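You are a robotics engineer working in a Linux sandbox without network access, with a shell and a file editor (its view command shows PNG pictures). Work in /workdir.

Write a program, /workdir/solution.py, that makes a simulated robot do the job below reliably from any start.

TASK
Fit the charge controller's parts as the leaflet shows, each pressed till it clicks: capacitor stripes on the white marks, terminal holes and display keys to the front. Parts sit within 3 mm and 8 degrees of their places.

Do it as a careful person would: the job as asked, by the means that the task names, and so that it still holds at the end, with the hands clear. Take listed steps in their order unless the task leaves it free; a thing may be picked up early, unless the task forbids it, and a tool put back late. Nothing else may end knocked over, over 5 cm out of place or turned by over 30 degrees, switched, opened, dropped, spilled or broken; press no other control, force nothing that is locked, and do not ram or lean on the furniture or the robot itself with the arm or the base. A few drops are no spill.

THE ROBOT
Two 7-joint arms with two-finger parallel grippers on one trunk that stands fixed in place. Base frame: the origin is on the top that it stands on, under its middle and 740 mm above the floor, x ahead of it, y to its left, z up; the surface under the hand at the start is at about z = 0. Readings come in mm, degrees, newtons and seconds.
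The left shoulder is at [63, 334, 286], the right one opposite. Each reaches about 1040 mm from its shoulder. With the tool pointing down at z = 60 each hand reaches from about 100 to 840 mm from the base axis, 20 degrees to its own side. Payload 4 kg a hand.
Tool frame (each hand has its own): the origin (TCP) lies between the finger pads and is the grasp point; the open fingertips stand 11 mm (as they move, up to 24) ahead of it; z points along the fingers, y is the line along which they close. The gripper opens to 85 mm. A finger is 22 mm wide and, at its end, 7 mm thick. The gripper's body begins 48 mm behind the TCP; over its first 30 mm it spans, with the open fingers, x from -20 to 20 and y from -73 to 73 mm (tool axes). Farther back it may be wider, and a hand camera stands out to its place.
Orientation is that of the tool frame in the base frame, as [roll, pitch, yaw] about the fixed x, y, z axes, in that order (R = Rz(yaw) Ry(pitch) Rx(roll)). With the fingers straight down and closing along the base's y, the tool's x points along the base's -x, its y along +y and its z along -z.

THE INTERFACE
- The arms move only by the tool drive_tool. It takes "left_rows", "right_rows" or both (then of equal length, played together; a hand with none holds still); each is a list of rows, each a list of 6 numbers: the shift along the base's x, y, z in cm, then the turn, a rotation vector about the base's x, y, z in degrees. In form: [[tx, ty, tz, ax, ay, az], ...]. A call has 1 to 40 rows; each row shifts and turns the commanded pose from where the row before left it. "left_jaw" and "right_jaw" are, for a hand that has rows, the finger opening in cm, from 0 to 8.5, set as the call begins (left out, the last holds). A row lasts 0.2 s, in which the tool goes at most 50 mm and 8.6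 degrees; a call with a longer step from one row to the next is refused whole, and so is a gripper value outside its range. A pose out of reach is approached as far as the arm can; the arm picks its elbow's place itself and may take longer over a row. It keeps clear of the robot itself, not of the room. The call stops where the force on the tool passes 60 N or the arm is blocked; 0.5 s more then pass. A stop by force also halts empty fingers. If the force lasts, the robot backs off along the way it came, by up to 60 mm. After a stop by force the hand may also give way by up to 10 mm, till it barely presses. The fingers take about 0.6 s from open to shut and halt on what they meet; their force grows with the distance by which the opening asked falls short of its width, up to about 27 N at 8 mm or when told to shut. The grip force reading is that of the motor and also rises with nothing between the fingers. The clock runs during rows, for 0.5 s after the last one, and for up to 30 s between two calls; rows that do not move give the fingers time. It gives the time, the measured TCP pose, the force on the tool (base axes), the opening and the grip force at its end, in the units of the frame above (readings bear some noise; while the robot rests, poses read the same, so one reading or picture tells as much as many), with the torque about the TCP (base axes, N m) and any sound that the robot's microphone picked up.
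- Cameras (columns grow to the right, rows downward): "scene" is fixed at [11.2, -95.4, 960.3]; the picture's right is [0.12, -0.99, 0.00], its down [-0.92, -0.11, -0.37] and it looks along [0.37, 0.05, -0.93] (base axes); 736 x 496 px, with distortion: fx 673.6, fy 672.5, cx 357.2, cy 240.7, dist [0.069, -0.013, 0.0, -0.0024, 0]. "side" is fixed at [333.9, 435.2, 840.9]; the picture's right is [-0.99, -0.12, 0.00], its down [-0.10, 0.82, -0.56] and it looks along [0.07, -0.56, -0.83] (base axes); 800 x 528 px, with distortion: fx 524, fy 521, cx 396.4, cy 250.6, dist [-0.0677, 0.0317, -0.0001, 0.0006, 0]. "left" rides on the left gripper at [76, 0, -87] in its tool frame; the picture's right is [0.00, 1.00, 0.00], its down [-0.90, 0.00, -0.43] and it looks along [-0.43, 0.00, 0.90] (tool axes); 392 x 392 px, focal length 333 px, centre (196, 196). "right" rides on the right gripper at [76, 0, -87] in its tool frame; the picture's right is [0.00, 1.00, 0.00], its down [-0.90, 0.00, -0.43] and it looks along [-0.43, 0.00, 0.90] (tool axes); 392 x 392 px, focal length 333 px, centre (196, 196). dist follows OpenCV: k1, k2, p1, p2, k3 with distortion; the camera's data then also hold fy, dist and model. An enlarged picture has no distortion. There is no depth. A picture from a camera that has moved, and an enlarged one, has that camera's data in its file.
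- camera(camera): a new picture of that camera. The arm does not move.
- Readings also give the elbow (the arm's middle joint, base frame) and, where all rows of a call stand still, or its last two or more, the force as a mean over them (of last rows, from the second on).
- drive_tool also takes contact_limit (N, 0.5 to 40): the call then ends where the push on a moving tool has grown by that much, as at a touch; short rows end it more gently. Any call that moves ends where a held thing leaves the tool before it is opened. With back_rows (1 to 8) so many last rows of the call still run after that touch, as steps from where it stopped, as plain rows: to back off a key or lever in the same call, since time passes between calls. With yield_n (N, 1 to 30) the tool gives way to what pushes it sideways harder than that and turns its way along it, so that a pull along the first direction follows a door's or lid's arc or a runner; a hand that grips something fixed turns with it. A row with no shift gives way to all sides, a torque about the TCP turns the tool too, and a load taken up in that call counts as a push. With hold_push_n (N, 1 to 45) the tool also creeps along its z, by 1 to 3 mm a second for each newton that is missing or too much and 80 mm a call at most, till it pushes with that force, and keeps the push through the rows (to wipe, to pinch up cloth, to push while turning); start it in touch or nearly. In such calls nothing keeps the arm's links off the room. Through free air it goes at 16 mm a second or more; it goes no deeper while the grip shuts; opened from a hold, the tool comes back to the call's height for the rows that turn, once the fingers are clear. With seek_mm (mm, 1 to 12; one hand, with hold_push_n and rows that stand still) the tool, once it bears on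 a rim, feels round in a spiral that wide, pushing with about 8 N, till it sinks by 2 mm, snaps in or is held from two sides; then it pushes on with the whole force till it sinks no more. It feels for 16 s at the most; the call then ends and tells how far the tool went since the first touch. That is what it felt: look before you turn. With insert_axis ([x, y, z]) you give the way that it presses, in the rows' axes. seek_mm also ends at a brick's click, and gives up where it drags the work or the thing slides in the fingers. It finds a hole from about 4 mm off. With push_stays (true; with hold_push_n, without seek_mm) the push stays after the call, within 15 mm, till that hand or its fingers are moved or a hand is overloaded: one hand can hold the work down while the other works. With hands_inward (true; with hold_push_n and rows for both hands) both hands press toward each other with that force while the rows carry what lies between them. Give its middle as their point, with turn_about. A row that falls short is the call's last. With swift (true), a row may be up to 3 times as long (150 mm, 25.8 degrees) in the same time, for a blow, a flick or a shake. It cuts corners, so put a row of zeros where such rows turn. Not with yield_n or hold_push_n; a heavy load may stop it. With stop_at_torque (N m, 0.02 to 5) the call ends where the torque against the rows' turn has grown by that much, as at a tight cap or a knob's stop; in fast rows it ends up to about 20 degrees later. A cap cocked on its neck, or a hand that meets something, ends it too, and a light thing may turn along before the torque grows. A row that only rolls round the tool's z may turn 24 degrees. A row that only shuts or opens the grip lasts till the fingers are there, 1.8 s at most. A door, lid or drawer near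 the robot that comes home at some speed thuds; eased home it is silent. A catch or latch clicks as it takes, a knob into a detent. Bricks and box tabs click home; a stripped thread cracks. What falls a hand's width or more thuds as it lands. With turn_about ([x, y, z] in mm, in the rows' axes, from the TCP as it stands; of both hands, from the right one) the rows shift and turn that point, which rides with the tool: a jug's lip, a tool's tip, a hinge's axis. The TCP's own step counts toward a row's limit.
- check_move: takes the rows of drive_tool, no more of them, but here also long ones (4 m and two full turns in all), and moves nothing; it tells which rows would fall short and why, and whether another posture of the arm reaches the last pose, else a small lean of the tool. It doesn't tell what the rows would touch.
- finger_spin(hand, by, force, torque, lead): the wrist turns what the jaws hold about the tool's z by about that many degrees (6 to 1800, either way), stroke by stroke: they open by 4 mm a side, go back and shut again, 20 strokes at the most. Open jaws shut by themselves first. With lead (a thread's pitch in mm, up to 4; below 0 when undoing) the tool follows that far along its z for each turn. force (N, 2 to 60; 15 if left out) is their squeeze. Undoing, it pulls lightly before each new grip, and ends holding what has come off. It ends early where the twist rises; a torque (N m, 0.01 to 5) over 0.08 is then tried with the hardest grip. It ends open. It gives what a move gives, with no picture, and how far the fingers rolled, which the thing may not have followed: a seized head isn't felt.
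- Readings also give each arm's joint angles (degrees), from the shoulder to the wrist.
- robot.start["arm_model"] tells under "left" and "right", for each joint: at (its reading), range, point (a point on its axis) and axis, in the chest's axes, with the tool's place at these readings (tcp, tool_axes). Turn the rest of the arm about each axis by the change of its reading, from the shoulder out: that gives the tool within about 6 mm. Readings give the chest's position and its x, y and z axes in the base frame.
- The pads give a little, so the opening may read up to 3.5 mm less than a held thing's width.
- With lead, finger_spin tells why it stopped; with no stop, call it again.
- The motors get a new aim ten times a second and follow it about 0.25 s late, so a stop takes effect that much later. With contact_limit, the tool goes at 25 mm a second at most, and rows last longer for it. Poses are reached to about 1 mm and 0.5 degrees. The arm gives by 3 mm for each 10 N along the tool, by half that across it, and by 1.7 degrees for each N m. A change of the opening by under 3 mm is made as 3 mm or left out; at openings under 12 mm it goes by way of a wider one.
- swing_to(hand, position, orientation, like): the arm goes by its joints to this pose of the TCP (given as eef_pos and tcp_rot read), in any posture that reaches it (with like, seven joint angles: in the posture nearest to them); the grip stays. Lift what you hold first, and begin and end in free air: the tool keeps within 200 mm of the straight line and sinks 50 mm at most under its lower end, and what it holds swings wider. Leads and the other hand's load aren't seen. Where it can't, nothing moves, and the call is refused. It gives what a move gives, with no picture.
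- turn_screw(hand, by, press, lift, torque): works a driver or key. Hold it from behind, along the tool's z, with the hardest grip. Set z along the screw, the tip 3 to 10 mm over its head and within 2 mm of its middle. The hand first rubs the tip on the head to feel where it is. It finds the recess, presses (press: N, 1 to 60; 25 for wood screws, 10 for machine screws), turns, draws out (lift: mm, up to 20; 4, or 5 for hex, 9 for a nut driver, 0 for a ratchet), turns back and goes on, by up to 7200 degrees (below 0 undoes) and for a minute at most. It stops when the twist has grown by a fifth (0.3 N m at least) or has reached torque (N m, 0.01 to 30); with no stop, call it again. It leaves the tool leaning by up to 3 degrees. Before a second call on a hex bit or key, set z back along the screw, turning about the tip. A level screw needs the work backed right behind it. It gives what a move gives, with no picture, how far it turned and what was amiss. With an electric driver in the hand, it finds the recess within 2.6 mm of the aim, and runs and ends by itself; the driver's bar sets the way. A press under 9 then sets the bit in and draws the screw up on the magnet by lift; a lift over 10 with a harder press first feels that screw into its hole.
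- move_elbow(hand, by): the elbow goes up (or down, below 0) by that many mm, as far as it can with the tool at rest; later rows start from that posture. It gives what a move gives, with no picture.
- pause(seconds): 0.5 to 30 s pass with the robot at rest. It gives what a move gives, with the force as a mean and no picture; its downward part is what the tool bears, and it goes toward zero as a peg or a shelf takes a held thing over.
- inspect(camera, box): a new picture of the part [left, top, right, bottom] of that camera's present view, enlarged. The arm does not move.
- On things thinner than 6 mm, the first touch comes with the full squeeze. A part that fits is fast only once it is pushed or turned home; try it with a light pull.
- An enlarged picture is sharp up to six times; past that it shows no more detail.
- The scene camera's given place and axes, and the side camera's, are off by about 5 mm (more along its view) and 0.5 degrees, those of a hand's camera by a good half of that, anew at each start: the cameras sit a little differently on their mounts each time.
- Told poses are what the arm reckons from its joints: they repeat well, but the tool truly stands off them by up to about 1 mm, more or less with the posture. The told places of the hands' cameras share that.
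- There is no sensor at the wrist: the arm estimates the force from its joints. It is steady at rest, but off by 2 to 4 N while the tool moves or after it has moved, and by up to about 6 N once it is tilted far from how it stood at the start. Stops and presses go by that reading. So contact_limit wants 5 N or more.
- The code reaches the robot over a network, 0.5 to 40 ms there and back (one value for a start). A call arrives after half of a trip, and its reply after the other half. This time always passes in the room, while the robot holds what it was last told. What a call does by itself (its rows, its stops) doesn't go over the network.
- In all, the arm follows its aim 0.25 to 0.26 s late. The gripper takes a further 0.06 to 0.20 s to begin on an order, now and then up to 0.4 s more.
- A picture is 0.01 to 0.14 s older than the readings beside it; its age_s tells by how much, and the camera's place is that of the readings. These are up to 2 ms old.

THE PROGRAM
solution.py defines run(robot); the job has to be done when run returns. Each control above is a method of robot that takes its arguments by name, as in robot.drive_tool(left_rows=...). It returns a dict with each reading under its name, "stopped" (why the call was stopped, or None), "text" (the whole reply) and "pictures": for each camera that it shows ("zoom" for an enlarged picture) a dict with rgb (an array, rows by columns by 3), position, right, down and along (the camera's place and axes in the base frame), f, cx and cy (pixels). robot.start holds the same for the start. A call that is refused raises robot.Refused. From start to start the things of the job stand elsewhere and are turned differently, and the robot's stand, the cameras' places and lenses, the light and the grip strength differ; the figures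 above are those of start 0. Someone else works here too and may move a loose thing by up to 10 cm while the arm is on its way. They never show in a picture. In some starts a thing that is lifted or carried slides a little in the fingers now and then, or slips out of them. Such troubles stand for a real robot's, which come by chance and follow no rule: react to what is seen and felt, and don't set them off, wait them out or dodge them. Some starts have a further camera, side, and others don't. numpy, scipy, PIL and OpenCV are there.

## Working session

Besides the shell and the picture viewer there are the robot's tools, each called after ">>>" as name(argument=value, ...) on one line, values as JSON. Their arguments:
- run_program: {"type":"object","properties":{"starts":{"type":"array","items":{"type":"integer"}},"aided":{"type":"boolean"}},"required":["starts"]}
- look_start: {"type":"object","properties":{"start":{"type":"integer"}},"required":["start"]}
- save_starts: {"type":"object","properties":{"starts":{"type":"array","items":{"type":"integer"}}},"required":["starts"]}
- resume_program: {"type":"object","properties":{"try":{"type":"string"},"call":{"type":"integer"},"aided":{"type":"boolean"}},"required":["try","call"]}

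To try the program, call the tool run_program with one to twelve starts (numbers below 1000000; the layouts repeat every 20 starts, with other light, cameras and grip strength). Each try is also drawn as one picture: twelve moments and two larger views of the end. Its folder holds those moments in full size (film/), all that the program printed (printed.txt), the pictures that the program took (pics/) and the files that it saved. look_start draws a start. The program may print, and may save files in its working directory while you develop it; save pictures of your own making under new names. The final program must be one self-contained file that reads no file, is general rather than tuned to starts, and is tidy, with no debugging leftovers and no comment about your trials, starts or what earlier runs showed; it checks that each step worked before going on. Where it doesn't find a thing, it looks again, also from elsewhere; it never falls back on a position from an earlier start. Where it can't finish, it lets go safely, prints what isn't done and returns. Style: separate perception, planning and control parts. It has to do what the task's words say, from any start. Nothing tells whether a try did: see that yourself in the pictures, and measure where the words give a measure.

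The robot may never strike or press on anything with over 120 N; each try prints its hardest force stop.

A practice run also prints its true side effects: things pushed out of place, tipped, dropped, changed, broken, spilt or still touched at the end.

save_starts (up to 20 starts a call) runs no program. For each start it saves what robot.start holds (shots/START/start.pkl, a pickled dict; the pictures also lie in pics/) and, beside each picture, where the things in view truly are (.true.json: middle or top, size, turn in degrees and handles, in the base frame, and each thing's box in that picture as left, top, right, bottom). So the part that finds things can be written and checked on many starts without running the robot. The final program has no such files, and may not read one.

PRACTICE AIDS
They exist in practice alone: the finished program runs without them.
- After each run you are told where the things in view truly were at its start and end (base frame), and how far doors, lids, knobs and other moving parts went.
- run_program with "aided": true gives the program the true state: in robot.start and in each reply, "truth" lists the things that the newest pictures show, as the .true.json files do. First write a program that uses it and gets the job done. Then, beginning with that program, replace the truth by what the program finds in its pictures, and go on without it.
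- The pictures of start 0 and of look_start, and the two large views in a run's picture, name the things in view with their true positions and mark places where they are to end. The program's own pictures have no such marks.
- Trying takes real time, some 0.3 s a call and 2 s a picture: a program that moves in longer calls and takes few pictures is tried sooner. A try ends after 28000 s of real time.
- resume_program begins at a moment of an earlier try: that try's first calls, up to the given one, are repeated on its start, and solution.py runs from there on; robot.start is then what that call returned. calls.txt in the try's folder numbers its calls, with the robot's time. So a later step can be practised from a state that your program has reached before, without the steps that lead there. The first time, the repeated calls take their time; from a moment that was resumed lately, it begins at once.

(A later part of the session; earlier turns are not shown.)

```bash
cd /workdir; cat src/42_grasp.py src/34_bench.py
```

```text
class Relief:
    """How high the things on the bench stand, with a margin round each. One part may be left out."""

    def __init__(self, bench, but=None):
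        cells = np.zeros(MAP_SIZE[::-1], np.float32)
        hulls = [carry(pose, hull) for shape, pose in bench.things(but) for hull in shape.hulls]
        for hull in sorted(hulls, key=lambda points: points[:, 2].max()):
            outline = cv2.convexHull(np.round((hull[:, :2] - MAP_CORNER) * 16).astype(np.int32))
            cv2.fillConvexPoly(cells, outline, max(float(hull[:, 2].max()), 0.0), shift=4)
        strange = cv2.resize(bench.ground.heights(bench.things()), tuple(MAP_SIZE), interpolation=cv2.INTER_NEAREST)
        self.cells = np.maximum(cv2.dilate(cells, disc(1)), strange)

    def heights(self, points):
        x, y = np.clip(np.round(points[..., :2] - MAP_CORNER).astype(int), 0, MAP_SIZE - 1).T
        return self.cells[y, x].T

    def clearance(self, points):
        return float((points[:, 2] - self.heights(points)).min())

    def rested(self, shape, pose):
        """A fitted pose, lifted out of the surface under it if it has sunk in a little."""
        depth = -self.clearance(carry(pose, shape.corners))
        return shift(z=depth if 0 < depth < 2 else 0.0) @ pose

    def admits(self, tool, width, opening):
        """Whether the hand touches nothing at that pose, while its fingers go between these two openings."""
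        return self.clearance(carry(tool, hand_points(round(width), round(opening)))) > 0.3

    def clearings(self, middle):
        """Places on open table round a point; those that are near and have most room about them are first."""
        room = cv2.distanceTransform((self.cells <= 0).astype(np.uint8), cv2.DIST_L2, 5)
        places = lattice((-150, 150), (-300, 330), (0, 0), 34)[::2] + middle * (1, 1, 0)
        x, y = np.clip(np.round(places[:, :2] - MAP_CORNER).astype(int), 0, MAP_SIZE - 1).T
        order = np.argsort(0.05 * length(places - middle) - np.minimum(room[y, x], 75))
        return places[order[room[y, x][order] > 33]]


@lru_cache(maxsize=None)
def hand_points(width, opening):
    """Points that fill the hand, in the tool's frame, while its fingers go between these two openings."""
    tip, inner, outer = fingertip(width), width / 2, opening / 2
    knuckle = np.linspace((0, outer + 36, tip - 48), (0, 68, -52), 6)[:, None] + lattice((-14, 14), (-10, 0), (0, 0), 8)[::2]
    finger = np.concatenate([lattice((-11, 11), (inner, outer + 7), (tip - 37, tip), 3),
                             lattice((-8, 8), (outer + 7, outer + 14), (tip - 37, tip - 9), 4),
                             lattice((-20, 20), (inner, outer + 36), (-60, tip - 40), 8), *knuckle])
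    radial = np.array([turn(z=angle)[:3, 0] for angle in range(0, 360, 15)])
    wrist = 55 * radial[:, None] + np.outer(np.arange(-85, -350, -12), UP)
    return np.concatenate([finger, finger * (1, -1, 1), *wrist, lattice((-20, 20), (-70, 70), (-90, -52), 12),
                           lattice((-40, 40), (-40, 40), (-90, -78), 16), lattice((40, 105), (-24, 24), (-125, -75), 10)])


def viewpoints(point, relief, arm, count):
    """Poses from which an arm's camera sees a point: from above first, then aslant from different sides."""
    options = []
    for angle, pitch in product(range(0, 360, 45), (25, 10, -10, 55)):
        tool = looking_at(point, 180, angle, pitch)
        sight = (tool @ CAMERA_MOUNT)[:3, 2]
        tool = shift(*sight * min((TRAVEL_HEIGHT - tool[2, 3]) / sight[2], 0.0)) @ tool
        strain, angles = arm.posture(tool)
        if strain < 30 and relief.admits(tool, 85, 85):
            options.append((tool, sight, strain, angles))
    chosen = []

    def merit(option):
        _, sight, strain, angles = option
        if not chosen:
            return -2 * length(sight + UP) - 0.03 * strain
        apart = min(length(sight - other[1]) for other in chosen)
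        return apart - 0.01 * strain - 0.0005 * np.abs(angles - chosen[-1][3]).max()

    while options and len(chosen) < count:
        chosen.append(options.pop(int(np.argmax([merit(option) for option in options]))))
    return [option[0] for option in chosen]


@dataclass
class Grasp:
    """A way to hold a part.

    tool: its pose in the part's frame as the fingers close. held: the part's
    pose in the tool's frame once they have. width: of the part between the
    pads. extent: of all of it along that line. true: the squeeze hardly turns
    it. firm: it also bears a press. slack: how far the width may turn out otherwise.
    """
    tool: np.ndarray
    held: np.ndarray
    width: float
    extent: float
    true: bool = False
    firm: bool = False
    cost: float = 0.0
    slack: float = 3.0


def closing_lines(kind, pose):
    """The directions in a part's frame, level enough as it lies, along which fingers can grip it; with their costs."""
    if not kind.round:
        lines = [(np.eye(3)[0], 0.0)] if kind is DISPLAY else [(np.eye(3)[0], 6.0), (np.eye(3)[1], 0.0)]
    elif abs(pose[2, 2]) > 0.98:
        lines = [(turn(z=angle)[:3, 1], abs(angle) / 45) for angle in range(-75, 91, 15)]
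    else:
        lines = [(unit(np.cross(pose[2, :3], UP)), 0.0)]
    return [(line, cost) for line, cost in lines + [(UP, 30.0)] if abs(pose[2, :3] @ line) < 0.72]


def flanks(kind, held):
    """What the pads meet of a part at that pose in the tool's frame.

    Gives the places (x, z) on a 1 mm grid, and for each pad how far the part
    stands out there and whether it is flat to the pad.
    """
    corners = carry(held, kind.shape.corners)
    x, z = np.meshgrid(*(np.arange(corners[:, axis].min() + 0.4, corners[:, axis].max(), 1.0) for axis in (0, 2)))
    places, scene, sides = np.c_[x.ravel(), z.ravel()], Scene([(kind.shape, held)]), []
    for side in (1, -1):
        eyes = np.insert(places, 1, 100 * side, axis=1)
        distance, _, normals = scene.cast(eyes, np.tile((0.0, -side, 0.0), (len(eyes), 1)))
        sides.append((100 - distance, normals[:, 1] * side > 0.96))
    hit = np.isfinite(sides[0][0])
    return places[hit], np.array([out[hit] for out, _ in sides]), np.array([flat[hit] for _, flat in sides])


def grasps(kind, pose):
    """The ways to take a part as it lies, the best first. What stands round it is not considered."""
    middle, upright = kind.middle(pose), lean(pose) < 4
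    lowest = pose[2, 3] + kind.tips if upright else carry(pose, kind.shape.corners)[:, 2].min() + 1.2
    alongs, heights = np.reshape(np.meshgrid(span(18, 1.5), lowest - middle[2] + np.array([0, 1, 2, 4, 7, 10, 14])), (2, -1))
    found = []
    for (line, price), sense in product(closing_lines(kind, pose), (1, -1)):
        way = pose[:3, :3] @ line * sense
        frame = tool_pose(middle, np.degrees(np.arctan2(way[0], -way[1])))
        lying = inverse(frame) @ pose
        level = squeezed(kind, lying)
        places, outs, flats = flanks(kind, level)
        extent = 2 * np.abs(carry(lying, kind.shape.corners)[:, 1]).max()
        for pitch in PITCHES:
            axes = turn(y=pitch)[:3, :3][::2, ::2]
            ends = np.c_[alongs, -heights - 11 * abs(axes[0, 1])]
            across, ahead = np.moveaxis((places - ends[:, None]) @ axes, -1, 0)
            under = (np.abs(across) < 11.5) & (ahead < 0.5)
            outermost = np.where(under[:, None], outs, -99.0).max(axis=2)
            touch = flats & (outs > outermost[..., None] - 0.6) & ((np.abs(across) < 10.5) & (ahead < -0.5))[:, None]
            areas, deep = touch.sum(axis=2), (touch & (ahead < -2.3)[:, None]).any(axis=2)
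            for index in np.flatnonzero((deep & (areas >= 8)).all(axis=1) & (np.abs(np.diff(outermost)[:, 0]) < 1.5)):
                area, width = areas[index].min(), outermost[index].sum()
                centres = touch[index] @ places / areas[index, :, None]
                if length(centres[0] - centres[1]) < 3:
                    tool = shift(ends[index, 0], 0, ends[index, 1]) @ turn(y=pitch) @ shift(z=-fingertip(width))
                    margin = np.abs(across[index] @ touch[index, 0] / areas[index, 0])
                    cost = (price + (pitch / 12) ** 2 + 150 / area + heights[index] - heights[0] +
                            (centres[0, 0] / 2) ** 2 + (margin / 4) ** 2 + (alongs[index] / 10) ** 2 + (way[2] * 10) ** 2)
                    true = abs(way[2]) < 0.15
                    found.append(Grasp(inverse(lying) @ tool, inverse(tool) @ level, width, extent,
                                       true, true and area >= 20 and abs(centres[0, 0]) < 5, cost))
    return sorted(found, key=lambda grasp: grasp.cost)


def pinches(kind, pose):
    """Rough ways to take a part across any of its sides, only to bring it into the open. The best are first."""
    points, centre = carry(pose, np.r_[kind.shape.corners, kind.shape.edges[:, 0]]), carry(pose, kind.shape.centre)
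    found = []
    for angle, pitch, along, rise in product(range(0, 360, 15), (0, -15, 15, 30, 45), span(12, 4), (1.2, 3.5, 7, 11)):
        height = points[:, 2].min() + rise + 11 * abs(np.sin(np.radians(pitch)))
        tips = tool_pose((*centre[:2], height), angle) @ shift(x=along) @ turn(y=pitch)
        local = carry(inverse(tips), points)
        under = local[(np.abs(local[:, 0]) < 11) & (local[:, 2] < -2.5)]
        if len(under) > 10 and np.ptp(under[:, 1]) > 4:
            ends = under[[under[:, 1].argmin(), under[:, 1].argmax()]]
            width = ends[1, 1] - ends[0, 1]
            tool = inverse(pose) @ tips @ shift(0, ends[:, 1].mean(), -fingertip(width))
            extent = 2 * np.abs(carry(inverse(tool), kind.shape.corners)[:, 1]).max()
            cost = width / 2 + rise + (pitch / 15) ** 2 + (along / 4) ** 2
            found.append(Grasp(tool, inverse(tool), width, extent, cost=cost, slack=max(0.5 * width, 3.0)))
    return sorted(found, key=lambda grasp: grasp.cost)


def grounded(kind, pose):
    """The pose in which a part, turned like that, stands on the table at the origin."""
    level = shift(*-kind.middle(pose)) @ pose
    return shift(z=-carry(level, kind.shape.corners)[:, 2].min()) @ level


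def toppled(kind, pose):
    """How a part comes to rest when it is let go like that."""
    for step in np.geomspace(3, 0.1, 150):
        corners = (kind.shape.corners - kind.shape.centre) @ pose[:3, :3].T
        pose = turn(*unit(np.cross(corners[corners[:, 2].argmin()], UP)) * step) @ pose
    return grounded(kind, pose)


def attitudes(kind, pose):
    """The ways to let a part go, as it lies or tipped, each with how it comes to rest. The gentlest are first."""
    lines = [unit(pose[:3, :3] @ line * (1, 1, 0)) for line, _ in closing_lines(kind, pose)[::3 if kind.round else 1]]
    tipped = [turn(*line * angle) @ pose for line in lines for angle in (90, -90, 75, -75, 60, -60)]
    pairs = [(grounded(kind, each), toppled(kind, each)) for each in (toppled(kind, pose), pose, *tipped)]
    return sorted(pairs, key=lambda pair: round(carry(pair[0] - pair[1], kind.shape.centre)[2]))


@dataclass
class Plan:
    """An arm, its grasp, how far it opens for it, and the pose to which it brings the part: in a site or on the table."""
    side: str
    grasp: Grasp
    opening: float
    goal: np.ndarray
    cost: float
    site: Site = None


def is_foreign(arm, place):
    """Whether a place lies well on the other arm's side."""
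    return (place[1] + 60) * np.sign(arm.shoulder[1]) < -110


def before(tool):
    """The pose from which the hand looks at what it is going to take."""
    return raised(tool @ shift(z=-75), TRAVEL_HEIGHT)


def is_steep(tool):
    """Whether the fingers point down enough, and close nearly level, for work on the bench."""
    pitch = np.degrees(np.arctan2(tool[2, 0], -tool[2, 2]))
    return abs(tool[2, 1]) < 0.2 and PITCHES[0] - 3 < pitch < PITCHES[-1] + 3


def spares_table(tool, width):
    """Whether the hand can work at that pose over bare table."""
    return is_steep(tool) and carry(tool, hand_points(round(width), round(width + 5)))[:, 2].min() > 0.3


def assorted(ways, serves):
    """Of the grasps that serve, the first for each direction of the hand."""
    chosen = {}
    for way in ways:
        direction = tuple(np.round(way.tool[:3, :3], 1).flat)
        if direction not in chosen and serves(way):
            chosen[direction] = way
    return list(chosen.values())


class Planner:
    """Finds the moves for one part, among the other things as they stand."""

    EASY, HARD = 12.0, 60.0
    GAPS = 12.0, 5.0, 2.5

    def __init__(self, bench, part, arms):
        self.bench, self.part, self.kind, self.arms = bench, part, part.kind, arms
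        self.relief, self.strains, self.limit = Relief(bench, part), {}, self.HARD

    def strain(self, side, tool):
        """How hard it is for an arm to come to that pose from above; remembered for poses that are alike."""
        key = side, *np.round(tool[:3, :3], 1).flat, *np.round(tool[:3, 3] / 25)
        if key not in self.strains:
            arm = self.arms[side]
            strain = arm.posture(before(tool), raised(tool, TRAVEL_HEIGHT), tool)[0]
            self.strains[key] = strain + 25 * is_foreign(arm, tool[:3, 3])
        return self.strains[key] if self.strains[key] < self.limit else np.inf

    def takers(self, pose, grasp, gap=GAPS[-1]):
        """The arms that can take the part at a pose with that grasp, opening so much wider than it is."""
        tool = pose @ grasp.tool
        room = self.relief.admits(tool, grasp.width, grasp.extent + gap)
        return {side for side in self.arms if room and self.strain(side, tool) < np.inf}

    def deliveries(self, grasp, goals):
        """The arms and goals to which a grasp can bring the part, with their costs."""
        for goal in goals:
            tool = goal @ inverse(grasp.held)
            if is_steep(tool) and self.relief.admits(tool, grasp.width, grasp.width + 5):
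                for side in self.arms:
                    cost = self.strain(side, tool) + ((180 - lean(tool)) / 20) ** 2
                    if cost < self.limit:
                        yield side, goal, cost

    def move(self, pose, ways, goals):
        """The easiest plan that takes the part at a pose in one of these ways to one of the goals, or None."""
        best = None
        for grasp in ways:
            if best and grasp.cost > best.cost - 2:
                break
            tool = pose @ grasp.tool
            gap = next((gap for gap in self.GAPS if self.relief.admits(tool, grasp.width, grasp.extent + gap)), None)
            for side, goal, cost in self.deliveries(grasp, goals if gap else ()):
                cost += grasp.cost + 12 / gap + self.strain(side, tool)
                if cost < (best.cost if best else np.inf):
                    best = Plan(side, grasp, grasp.extent + gap, goal, cost)
        return best

    @cached_property
    def spots(self):
        """For each place on open table, the poses there in all headings. Places where the part has lain come last."""
        places = sorted(self.relief.clearings(self.bench.board.pose[:3, 3]),
                        key=lambda place: sum(length((place - other)[:2]) < 25 for other in self.part.trail))
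        return [[shift(*place) @ turn(z=angle) for angle in range(0, 360, 15)] for place in places]

    def lay_down(self, ways, release, suits=None):
        """A plan that lets the part go in that attitude, at the best place that has a suitable spot; or None."""
        pose = self.part.pose
        ways = assorted(ways, lambda way: spares_table(release @ inverse(way.held), way.width) and self.takers(pose, way))
        plans = (self.move(pose, ways, [spot @ release for spot in spots if not suits or suits(spot)]) for spots in self.spots if ways)
        return next(filter(None, plans), None)

    def leads_on(self, rest, homes):
        """A test of spots: whether the part, resting there even a little askew, can be taken to one of `homes`."""
        onward = assorted(grasps(self.kind, rest), lambda way: way.true and any(self.deliveries(way, homes)))
        onward = [(way, {side for side, _, _ in self.deliveries(way, homes)}) for way in onward]
        return lambda spot: any(all(sides & self.takers(spot @ turn(z=error) @ rest, way, 5) for error in (0, -7, 7))
                                for way, sides in onward)

    def prepare(self, ways, homes):
        """A plan that lays the part down so that the next move can take it to one of `homes`, or None."""
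        plans = (self.lay_down(ways, release, self.leads_on(rest, homes))
                 for release, rest in attitudes(self.kind, self.part.pose) if lean(rest) < 105)
        return next(filter(None, plans), None)

    def turn_over(self, ways):
        """A plan that lays the part down elsewhere, as nearly upright as it will lie, or None."""
        pairs = sorted(attitudes(self.kind, self.part.pose), key=lambda pair: lean(pair[1]) // 40)
        return next(filter(None, (self.lay_down(ways, release) for release, _ in pairs)), None)

    def free(self):
        """A plan that gets the part out of a tight place as it lies, or None."""
        pose = self.part.pose
        return self.lay_down(self.untried(pinches(self.kind, pose)), grounded(self.kind, pose))

    def untried(self, ways):
        """The grasps that are not like one that has failed."""
        return [way for way in ways
                if all(length(offset(way.held, miss) / (2, 2, 2, 12, 12, 12)) > 1 for miss in self.part.misses)]

    def next_move(self):
        """The next move on the part's way to its seat, or None.

        A part that lies badly goes by way of a slot, or is first laid down
        elsewhere. Two easy moves are better than a hard one.
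        """
        part = self.part
        seats, slots = part.seat.turns(self.kind.period), self.bench.vacancies(self.kind)
        ways = self.untried(grasps(self.kind, part.pose))
        routes = (([way for way in ways if way.firm], seats),
                  ([way for way in ways if way.true and not part.site], slots),
                  ([way for way in ways if way.true], seats))
        for self.limit in (self.HARD,) if part.site else (self.EASY, self.HARD):
            for choice, sites in routes:
                plan = self.move(part.pose, choice, [site.pose for site in sites])
                if plan:
                    return replace(plan, site=min(sites, key=lambda site: length(offset(site.pose, plan.goal))))
            plan = self.prepare(ways, [site.pose for site in seats + slots])
            if plan:
                return plan
        return self.turn_over(ways) or self.free()

    def riddance(self, side, tool, held, width):
        """A pose in which an arm can lay down the part that it holds so: on open table, or else where it is."""
        grasp, pose = Grasp(inverse(held), held, width, width), tool @ held
        for (release, _), spots in product(attitudes(self.kind, pose), self.spots[:12]):
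            options = [option for option in self.deliveries(grasp, spots @ release) if option[0] == side]
            _, goal, cost = min(options, key=lambda option: option[2], default=(side, None, np.inf))
            if cost < 2 * self.EASY:
                return goal
        return shift(z=-self.relief.clearance(carry(pose, self.kind.shape.corners))) @ pose

    def press(self):
        """The side and the tool's pose for pressing on the part's top with shut fingers, or None."""
        top = carry(self.part.pose, (0, 0, self.kind.size[2] + fingertip(0)))
        tools = [tool_pose(top, heading(self.part.pose) + angle) for angle in range(0, 360, 45)]
        options = [(side, tool) for side in self.arms for tool in tools
                   if self.relief.admits(shift(z=-2) @ tool, 0, 0) and self.strain(side, tool) < np.inf]
        return min(options, key=lambda option: self.strain(*option), default=None)

@dataclass(eq=False)
class Fixture:
    """The board or a tray, with the arm on whose side it stands."""
    name: str
    shape: Shape
    side: str
    pose: np.ndarray


@dataclass(eq=False)
class Site:
    """A seat on the board or a slot in a tray."""
    fixture: Fixture
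    place: np.ndarray

    @property
    def pose(self):
        return self.fixture.pose @ self.place

    def turns(self, period):
        return [Site(self.fixture, self.place @ turn(z=angle)) for angle in range(0, 360, period)]


@dataclass(eq=False)
class Part:
    """A part, the slot that it came in and its seat. It stands in a site, is loose at a pose, or is to be sought."""
    kind: Kind
    slot: Site
    seat: Site
    site: Site = None
    loose: np.ndarray = None
    trail: tuple = ()
    clicked: bool = False
    misses: tuple = ()

    @property
    def pose(self):
        return self.site.pose if self.site else self.loose

    @property
    def last(self):
        return self.trail[-1]

    @property
    def seated(self):
        return self.site is not None and self.site.fixture is self.seat.fixture

    @property
    def fitted(self):
        return self.seated and self.clicked

    def lose(self, last):
        self.site, self.loose, self.trail = None, None, (*self.trail, last)

    def settle(self, pose):
        """Notes where it was seen: in its seat, in its slot, or loose."""
        self.site, self.loose = None, pose
        plain = self.kind.round and self.kind.period < 360
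        for site in self.seat.turns(self.kind.period) + self.slot.turns(180):
            x, y, z, *_, roll = offset(site.pose, pose)
            if np.hypot(x, y) < 2 and z < self.kind.lead - 1.2 and lean(pose) < 8 and (plain or abs(roll) < 8):
                self.site = site
        self.clicked &= self.seated and pose[2, 3] < self.seat.pose[2, 3] + 1.5


class Bench:
    """What is known of the board, the trays and the parts."""

    def __init__(self):
        self.board = Fixture("board", BOARD, "left", None)
        self.trays = [Fixture(f"{side} tray", tray_shape(packing), side, None)
                      for side, packing in zip(("left", "right"), PACKING)]
        slots = [(kind, Site(tray, shift(x, y) @ turn(z=angle)))
                 for tray, packing in zip(self.trays, PACKING) for kind, x, y, angle in packing]
        self.parts = []
        for kind, place in LEAFLET:
            _, slot = slots.pop([packed for packed, _ in slots].index(kind))
            self.parts.append(Part(kind, slot, Site(self.board, shift(*place)), slot))
        self.ground = Ground()

    def contents(self, fixture):
        """A fixture and the parts that stand in it, in its own frame."""
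        return [(fixture.shape, np.eye(4))] + [(part.kind.shape, part.site.place) for part in self.parts
                                               if part.site and part.site.fixture is fixture]

    def vacancies(self, kind):
        """The empty slots that suit a kind's pins, each both ways round."""
        taken = [part.site.pose[:3, 3] for part in self.parts if part.site]
        slots = [part.slot for part in self.parts
                 if part.kind.feet[0] > kind.feet[0] - 0.1 and abs(part.kind.feet[1] - kind.feet[1]) < 0.1]
        return [site for slot in slots for site in slot.turns(180)
                if all(length(slot.pose[:3, 3] - place) > 5 for place in taken)]

    def sites_for(self, part):
        """The sites in which a part may stand, each in all the ways that it fits."""
        return part.seat.turns(part.kind.period) + self.vacancies(part.kind)

    def things(self, *but):
        """Each shape on the bench with its pose, leaving out some."""
        return ([(each.shape, each.pose) for each in (self.board, *self.trays) if each not in but] +
                [(part.kind.shape, part.pose) for part in self.parts if part not in but and part.pose is not None])


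def find_fixture(view, contents, middle, radius, headings):
    """A fixture's pose in a hand's picture, from its own edges and those of the parts in it."""
    _, guess = locate(view, contents, middle, radius, headings)
    whole = Shape([replace(solid, pose=pose @ solid.pose) for shape, pose in contents for solid in shape.solids], 2.0)
    guess = best_trial([view], whole, guess, trials(guess, span(4, 1), span(4, 1), 0, 0, 0, span(2, 1)), [], 0.7)
    return fit_pose([view], whole, guess, (3, 3, 0.1, 0.05, 0.05, 2), reaches=(2.0, 1.0, 0.7))


def find_again(view, fixture, others):
    """A fixture's pose in a picture from just over it, if it has hardly moved."""
    near = trials(fixture.pose, span(3, 0.6), span(3, 0.6), 0, 0, 0, 0)
    start = best_trial([view], fixture.shape, fixture.pose, near, others)
    return fit_pose([view], fixture.shape, start, (1, 1, 1, 0.03, 0.03, 0.1), others, (1.5, 0.7, 0.5))


def likelier(plain, bold, margin=0.08):
    """Of two fits the first, unless the second is clearly better."""
    return bold if bold.support > plain.support + margin else plain


def find_near(views, kind, guess, others, reach):
    """A part that lies as `guess` has it, though it may have been shifted by `reach` and turned a little."""
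    swivel = 0.5 if kind.round and abs(guess[2, 2]) > 0.98 else 3.0
    spread = (3, 3, 0.3 * len(views) ** 2, 0.01, 0.01, swivel)
    near = trials(guess, span(reach, 0.8), span(reach, 0.8), 0, 0, 0, span(swivel, 3))
    starts = guess, best_trial(views[-1:], kind.shape, guess, near, others)
    return likelier(*(fit_pose(views, kind.shape, start, spread, others) for start in starts), margin=0.0)


def stripe_roll(view, pose, others):
    """How far an upright capacitor is turned from that pose, by the stripe on its rim; 0 if that doesn't show."""
    angles = np.arange(-180, 180)
    radial = -np.c_[np.cos(np.radians(angles)), np.sin(np.radians(angles)), np.zeros(360)]
    rim = carry(pose, np.multiply.outer((7.3, 7.7, 8.1), radial) + CAPACITOR.size[2] * UP)
    tones = np.median(view.sample(view.project(rim)).mean(axis=2), axis=0)
    seen = Scene(others).cast(view.eye, unit(rim[1] - view.eye))[0] > length(rim[1] - view.eye)
    dark, light = np.percentile(tones * seen, (50, 90))
    bright = np.clip((tones - dark) / max(light - dark, 1) - 0.45, -0.25, 0.25) * seen
    scores = uniform_filter1d(bright, 69, mode="wrap") - 1e-4 * np.abs(angles)
    if light < 1.5 * dark + 8 or scores.max() < 0.1:
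        return 0.0
    aside = wrapped(angles - angles[scores.argmax()])
    return angles[scores.argmax()] + aside[(bright > 0) & (np.abs(aside) < 45)].mean()


def find_slid(view, kind, expected, others):
    """An upright part between the fingers, which may have slid along the vertical."""
    slid = best_trial([view], kind.shape, expected, trials(expected, 0, 0, np.arange(-9, 4, 0.3), 0, 0, 0), others, 0.3)
    return likelier(*(fit_pose([view], kind.shape, start, (0.03, 0.03, play, 0.05, 0.05, 0.05), others, (0.7, 0.5))
                      for start, play in ((expected, 0.3), (slid, 1.0))))


def find_held(view, kind, held, others):
    """A part that was at `held` in the tool's frame. A capacitor may also have rolled."""
    fit = find_slid(view, kind, view.tool @ held, others)
    roll = stripe_roll(view, fit.pose, others) if kind is CAPACITOR else 0
    return find_slid(view, kind, view.tool @ held @ turn(z=roll), others) if abs(roll) > 3 else fit


def find_proud(view, kind, seat, others):
    """A part that stands in its seat, though perhaps not home."""
    proud = best_trial([view], kind.shape, seat, trials(seat, 0, 0, np.arange(0, kind.lead + 1, 0.4), 0, 0, 0), others)
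    return likelier(*(fit_pose([view], kind.shape, start, (0.15, 0.15, 0.2, 0.1, 0.1, 0.1), others) for start in (seat, proud)))
```

```bash
cd /workdir; cat dbg.py inj.py; ls runs/024_start100 | head -20; grep -n "=====\|TROUBLE\|INJ" runs/024_start100/log.txt | cut -c1-150 | head -60
```

```text
import pickle, sys
np.set_printoptions(precision=2,suppress=True,linewidth=200)
LOG=open('log.txt','w'); CALLS=[0]; NOTES=[]
HELD=[None]; LAST=[None]
def note(*a):
    if a[0] in('REF','CUR'): HELD[0]=a[1]; a=a[:1]
    s=' '.join(f'{x:.2f}' if isinstance(x,float) else str(x) for x in a); LOG.write(s+'\n'); LOG.flush(); NOTES.append(s)
class Spy:
    def __init__(s,robot): s.r=robot; s.start=robot.start; s.Refused=robot.Refused
    def __getattr__(s,name):
        f=getattr(s.r,name)
        def g(**o):
            r=f(**o); CALLS[0]+=1; LAST[0]=r.get('truth')
            if name in('drive_tool','swing_to'):
                h=o.get('hand') or ('left' if 'left_rows' in o else 'right')
                ex={k:v for k,v in r.items() if not k.startswith(('left','right','chest','stopped')) and k not in('text','pictures','truth','clock','arm_model')}
                opt={k:v for k,v in o.items() if 'rows' not in k and k!='insert_axis'} if name=='drive_tool' else f"SWING to {np.round(o['position'],1)} like {np.round(o['like'])} got {np.round(r[h+'_joint angles'])} E{r[h+'_elbow']}"
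                ex={k:v for k,v in ex.items() if 'so far' not in k}
                if any('leant' in k for k in ex): print(CALLS[0],ex)
                LOG.write(f"   #{CALLS[0]} {r['clock']} {h[0]} {r[h+'_eef_pos']} {r[h+'_tcp_rot']} F{r[h+'_force']} op {r[h+'_opening']}/{r[h+'_gripper_force']} E{r[h+'_elbow'][1]} {opt or ''} {(r['stopped'] or '')[:110]} {ex or ''}\n")
            elif r.get('pictures'):
                p=dict(list(r['pictures'].values())[0]); p['rgb']=cv2.imencode('.png',np.asarray(p['rgb'],np.uint8))[1].tobytes()
                arm=JOB[0].arms.get(o.get('camera')) if JOB else None
                p['position']=np.array(p['position'])+(arm.datum if arm else 0)*UP
                m=dict(picture=p,camera=o.get('camera'),correction=arm.correction if arm else np.eye(4),opening=arm.opening if arm else 0,state=state() if JOB else None,truth=r.get('truth'),held=HELD[0])
                pickle.dump(m,open(f'v{CALLS[0]:03d}.pkl','wb'))
                LOG.write(f"   #{CALLS[0]} {name} {o.get('camera')}"+(f" aim-cam {offset(View(list(r["pictures"].values())[0],datum=arm.datum).tool,arm.pose)} bias {arm.bias}" if arm else '')+'\n')
            LOG.flush()
            return r
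        return g
JOB=[]
def state():
    j=JOB[0]; b=j.bench
    return dict(order=1,board=b.board.pose,trays=[t.pose for t in b.trays],parts=[(p.site and ([b.board,*b.trays].index(p.site.fixture),p.site.place),p.loose,p.clicked) for p in b.parts],bare=np.packbits(b.ground.bare),load={s:a.load and b.parts.index(a.load) for s,a in j.arms.items()},arms={s:(a.correction,a.bias.copy(),a.pose) for s,a in j.arms.items()})
_init=Job.__init__
def init(self,robot): _init(self,robot); JOB[:]=[self]
Job.__init__=init
_run=run
def run(robot):
    _run(Spy(robot))
    print('clicked',sum(p.fitted for p in JOB[0].bench.parts),'rim',sum(n.startswith('rim') for n in NOTES),'calls',CALLS[0],'refused',sum(n.startswith('REFUSED') for n in NOTES))

RNG=[None]; PLAN=[None]; COUNT={}
_pick=Job.pick; _travel=Arm.travel; _move=Arm.move
def let_fall(arm,rise=0):
    load=arm.load; arm.load=None; PLAN[0]=None; COUNT[load]=COUNT.get(load,0)+1
    note('INJECT',load.kind.name,arm.pose[:3,3]); print('inject',load.kind.name,np.round(arm.pose[:3,3]))
    arm.set_jaw(arm.opening+7)
    if rise: _move(arm,shift(z=rise)@arm.aim)
    arm.set_jaw(0); arm.load=load; arm.drive([np.zeros(6)])
def pick(self,arm,part,plan):
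    if RNG[0] is None: RNG[0]=np.random.default_rng(int(abs(self.bench.trays[0].pose[0,3])*1000))
    r=RNG[0]; PLAN[0]=None
    if r.random()<RATE/(1+COUNT.get(part,0))**2: PLAN[0]=r.choice(['lift','up','swing'],p=[.15,.15,.7])
    _pick(self,arm,part,plan)
def move(self,*t,**o):
    if self.load and PLAN[0]=='lift':
        _move(self,shift(z=RNG[0].uniform(1,9))@self.aim); let_fall(self,35)
    return _move(self,*t,**o)
def travel(self,target,*later):
    if self.load and PLAN[0]=='up':
        _move(self,shift(z=RNG[0].uniform(15,70))@self.aim); let_fall(self,25)
    if self.load and PLAN[0]=='swing':
        _move(self,raised(self.aim,125)); f=min(RNG[0].uniform(0,1.15),1)
        _move(self,shift(*(target-self.aim)[:2,3]*f)@self.aim); let_fall(self)
    return _travel(self,target,*later)
Job.pick=pick; Arm.travel=travel; Arm.move=move
RATE=0.25
calls.txt
film
film.png
log.txt
pics
printed.txt
solution.py
v003.pkl
v005.pkl
v007.pkl
v009.pkl
v011.pkl
v013.pkl
v015.pkl
v019.pkl
v021.pkl
v023.pkl
v025.pkl
v027.pkl
v029.pkl
35:===== red fuse
68:===== yellow fuse
102:===== buzzer
223:TROUBLE it does not go in
380:TROUBLE it does not go in
384:TROUBLE it slipped out of the fingers
429:INJECT buzzer [ 295.75 -117.11  125.06]
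433:TROUBLE it slipped out of the fingers
531:TROUBLE the fingers did not get hold of it
576:TROUBLE it slipped out of the fingers
614:TROUBLE the arm finds no way there
705:TROUBLE it is not between the fingers
746:TROUBLE the arm was stopped on its way up
748:TROUBLE the arm was stopped on its way up
750:TROUBLE the arm was stopped on its way up
752:TROUBLE the arm was stopped on its way up
754:TROUBLE the arm was stopped on its way up
756:TROUBLE the arm was stopped on its way up
758:TROUBLE the arm was stopped on its way up
760:TROUBLE the arm was stopped on its way up
762:TROUBLE the arm was stopped on its way up
764:TROUBLE the arm was stopped on its way up
766:TROUBLE the arm was stopped on its way up
768:TROUBLE the arm was stopped on its way up
770:TROUBLE the arm was stopped on its way up
772:TROUBLE the arm was stopped on its way up
774:TROUBLE the arm was stopped on its way up
776:TROUBLE the arm was stopped on its way up
778:TROUBLE the arm was stopped on its way up
780:TROUBLE the arm was stopped on its way up
782:TROUBLE the arm was stopped on its way up
784:TROUBLE the arm was stopped on its way up
786:TROUBLE the arm was stopped on its way up
788:TROUBLE the arm was stopped on its way up
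790:TROUBLE the arm was stopped on its way up
792:TROUBLE the arm was stopped on its way up
794:TROUBLE the arm was stopped on its way up
796:TROUBLE the arm was stopped on its way up
```

```bash
cd /workdir; sed -n 102,170p runs/024_start100/log.txt | cut -c1-230
```

```text
===== buzzer
   #74 162.1 l [295.5, -92.3, 124.9] [-180.0, 0.1, -90.0] F[-0.4, 0.1, -0.7] op 10.0/0.0 E127.9   
   #75 163.9 l [296.8, 110.5, 172.8] [-179.8, 0.5, -90.0] F[-0.7, 0.2, -1.1] op 10.0/0.1 E272.1 SWING to [296.7 109.8 172.6] like [ 44.  13.   0. 119.   1.  47.  46.] got [ 42.  13.  -2. 120.   1.  47.  46.] E[133.9, 272.1, 696.0]
   #76 166.8 l [299.3, 319.1, 220.2] [-179.8, 0.1, -90.2] F[-0.9, 0.6, 0.2] op 10.0/0.1 E337.2 SWING to [299.4 319.2 220.3] like [  4.  -3.   0. 127.  -0.  56.  86.] got [  4.  -3.   2. 127.   0.  56.  88.] E[39.2, 337.2, 706.0]  
plan board right 0.00 0.04 13.98 26.00 [ 295.71 -117.35   29.95]
   #77 175.4 r [360.8, -231.7, 126.3] [179.9, 0.2, 90.6] F[-0.6, -1.0, -0.4] op 10.0/0.0 E-300.0 SWING to [ 360.6 -232.1  126.1] like [ 19.  18.  -0. 125.   0.  37.  72.] got [ 16.  18.  -3. 125.   2.  37.  71.] E[184.0, -300.0, 6
   #78 176.7 r [360.7, -231.7, 126.2] [-180.0, 0.2, 90.6] F[-0.6, -1.0, -0.4] op 26.0/0.1 E-300.0 {'right_jaw': 2.6000656803723854}  
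   #79 inspect right aim-cam [ 0.05 -0.09 -0.11  0.02  0.    0.04] bias [ 0.88  0.36 -1.09]
above [-0.3   0.79 -0.11 -0.    0.    0.  ] 0.96
   #80 179.8 r [361.3, -231.9, 74.3] [-180.0, 0.2, 90.6] F[0.1, -1.6, 0.5] op 26.0/0.0 E-282.0 {'contact_limit': 15}  
   #81 182.2 r [361.1, -232.1, 39.4] [-180.0, 0.2, 90.6] F[0.4, 0.4, 0.4] op 26.0/0.0 E-270.9 {'contact_limit': 8}  
   #82 inspect right aim-cam [-0.09  0.06 -0.21 -0.   -0.02  0.04] bias [ 0.91  0.34 -1.12]
at [ 0.21 -0.   -0.46 -0.    0.    0.01] 0.96
   #83 183.8 r [361.1, -232.1, 39.5] [-180.0, 0.2, 90.6] F[0.5, 0.3, 0.4] op 14.0/33.5 E-270.9 {'right_jaw': 0.0}  
   #84 184.8 r [361.2, -231.9, 47.9] [179.9, 0.2, 90.6] F[0.8, 0.0, -0.2] op 14.0/32.2 E-274.1   
   #85 185.9 r [361.2, -231.9, 126.1] [-180.0, 0.1, 90.6] F[-0.3, -0.6, -1.3] op 14.0/32.6 E-301.0   
   #86 187.9 r [294.9, -117.6, 126.1] [-180.0, 0.3, 90.1] F[0.4, -1.5, 0.9] op 14.0/33.0 E-250.2 SWING to [ 294.8 -117.7  126.2] like [ 43.  18.   0. 125.   0.  37.  47.] got [ 41.  18.  -1. 125.   1.  37.  47.] E[159.9, -250.2, 6
   #87 189.3 r [294.8, -117.7, 71.6] [-180.0, 0.2, 90.0] F[0.3, -1.1, 0.0] op 14.0/33.3 E-214.1   
   #88 camera right aim-cam [-0.06 -0.03 -0.16  0.   -0.02  0.09] bias [ 0.89  0.36 -1.17]
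close board [ 0.83 -0.63  0.01 -0.01  0.    0.18] 0.99
CUR
   #89 inspect right aim-cam [ 0.01  0.    0.01 -0.    0.01  0.  ] bias [ 0.9   0.38 -1.21]
hand [ 0.   -0.03 -0.07  0.01  0.   -0.  ] 0.93
   #90 190.8 r [294.5, -118.7, 64.4] [-180.0, 0.2, 90.0] F[0.7, -0.5, 1.9] op 14.0/33.0 E-209.8   
   #91 192.1 r [295.0, -118.3, 61.8] [-180.0, 0.2, 90.0] F[1.1, -0.5, 1.9] op 14.0/32.5 E-208.1 {'contact_limit': 6} stopped in row 4 (right hand): the force on the tool changed by as much as was asked; the commanded pose now l 
touch [-0.38  0.61  3.93  0.05 -0.04 -0.23]
   #92 193.5 r [294.9, -118.4, 61.8] [179.9, 0.2, 90.1] F[-0.1, -1.8, 9.5] op 14.0/32.4 E-208.1 {'hold_push_n': 10}  
rim 10 3.93
   #93 197.6 r [294.8, -118.5, 61.8] [179.8, 0.0, 90.1] F[0.7, -0.6, 11.3] op 14.0/32.7 E-208.9 {'hold_push_n': 11}  
rim 11 3.93
   #94 199.2 r [292.9, -119.0, 68.1] [-179.7, 0.5, 90.1] F[0.2, -1.0, -1.6] op 14.0/32.8 E-211.8   
   #95 camera right aim-cam [ 0.12 -0.15 -0.07 -0.   -0.08 -0.01] bias [ 0.9   0.39 -1.24]
close board [ 0.26 -0.16  0.09 -0.01  0.    0.01] 0.99
CUR
   #96 inspect right aim-cam [ 0.01  0.01  0.01 -0.    0.01 -0.  ] bias [ 0.94  0.36 -1.26]
hand [ 0.   -0.02  0.08  0.01  0.    0.  ] 0.88
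   #97 200.5 r [294.8, -119.3, 64.2] [-179.8, 0.0, 90.6] F[-0.4, -1.7, 0.2] op 14.0/33.7 E-212.9   
   #98 201.8 r [295.2, -118.9, 61.9] [-179.8, -0.1, 90.6] F[0.6, -2.4, 1.0] op 14.0/32.5 E-211.0 {'contact_limit': 6} stopped in row 4 (right hand): the force on the tool changed by as much as was asked; the commanded pose now l 
touch [-0.12  0.91  3.99 -0.14  0.26  0.36]
   #99 203.2 r [295.2, -118.9, 61.9] [-179.8, -0.1, 90.6] F[-0.6, -3.6, 8.8] op 14.0/32.6 E-210.9 {'hold_push_n': 10}  
rim 10 3.99
   #100 207.3 r [295.0, -119.0, 61.8] [-180.0, -0.2, 90.6] F[0.2, -3.0, 10.6] op 14.0/32.5 E-211.0 {'hold_push_n': 11}  
rim 11 3.89
   #101 208.9 r [292.8, -118.9, 67.1] [-180.0, 0.2, 90.0] F[1.1, -1.3, -0.3] op 14.0/33.1 E-213.0   
   #102 camera right aim-cam [ 0.01  0.19  0.24 -0.03 -0.02  0.02] bias [ 0.97  0.33 -1.27]
close board [-0.21  0.08  0.07 -0.01  0.    0.02] 0.99
CUR
   #103 inspect right aim-cam [-0.    0.01 -0.1  -0.   -0.   -0.  ] bias [ 0.92  0.33 -1.21]
hand [-0.   -0.02 -0.11  0.    0.   -0.  ] 0.85
   #104 210.2 r [294.6, -120.2, 65.0] [180.0, 0.2, 90.5] F[-0.3, -1.0, 0.8] op 14.0/32.5 E-211.8   
   #105 211.6 r [294.9, -119.8, 61.9] [180.0, 0.2, 90.5] F[-0.4, -0.6, 1.4] op 14.0/32.9 E-210.0 {'contact_limit': 6} stopped in row 4 (right hand): the force on the tool changed by as much as was asked; the commanded pose now l 
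touch [ 1.11  0.49  3.89  0.07 -0.04  0.23]
   #106 213.0 r [294.9, -119.9, 61.9] [180.0, 0.2, 90.5] F[-2.0, -2.3, 12.0] op 14.0/32.7 E-210.0 {'hold_push_n': 10}  
rim 10 3.89
   #107 217.1 r [294.8, -119.9, 61.9] [179.8, 0.2, 90.5] F[-0.8, -2.9, 11.5] op 14.0/32.7 E-210.0 {'hold_push_n': 11}  
rim 11 3.89
   #108 218.7 r [294.3, -118.6, 68.6] [-179.5, 0.2, 90.4] F[0.2, -0.8, -0.9] op 14.0/32.7 E-214.9   
   #109 camera right aim-cam [ 0.06  0.05 -0.38 -0.03 -0.05  0.08] bias [ 0.88  0.33 -1.19]
close board [ 0.07 -0.1  -0.24 -0.01  0.    0.  ] 0.99
CUR
   #110 inspect right aim-cam [ 0.01  0.    0.01 -0.    0.    0.  ] bias [ 0.87  0.31 -1.28]
hand [ 0.   -0.02  0.08  0.    0.   -0.  ] 0.88
   #111 220.0 r [293.8, -118.3, 64.2] [180.0, 0.2, 89.9] F[0.1, -0.8, 0.2] op 14.0/32.7 E-211.0   
   #112 221.2 r [294.1, -118.1, 62.3] [180.0, 0.2, 89.9] F[0.1, -0.9, 0.6] op 14.0/32.9 E-209.0 {'contact_limit': 6} stopped in row 4 (right hand): the force on the tool changed by as much as was asked; the commanded pose now l 
touch [-0.64 -0.24  4.45  0.08 -0.04 -0.37]
   #113 222.6 r [294.1, -118.0, 62.2] [180.0, 0.3, 89.9] F[-1.2, -2.0, 10.9] op 14.0/33.5 E-209.0 {'hold_push_n': 10}  
rim 10 4.35
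   #114 226.7 r [294.2, -117.3, 61.5] [180.0, 0.2, 90.0] F[-1.3, -2.5, 11.4] op 14.0/32.9 E-207.9 {'hold_push_n': 11}  
rim 11 3.65
```

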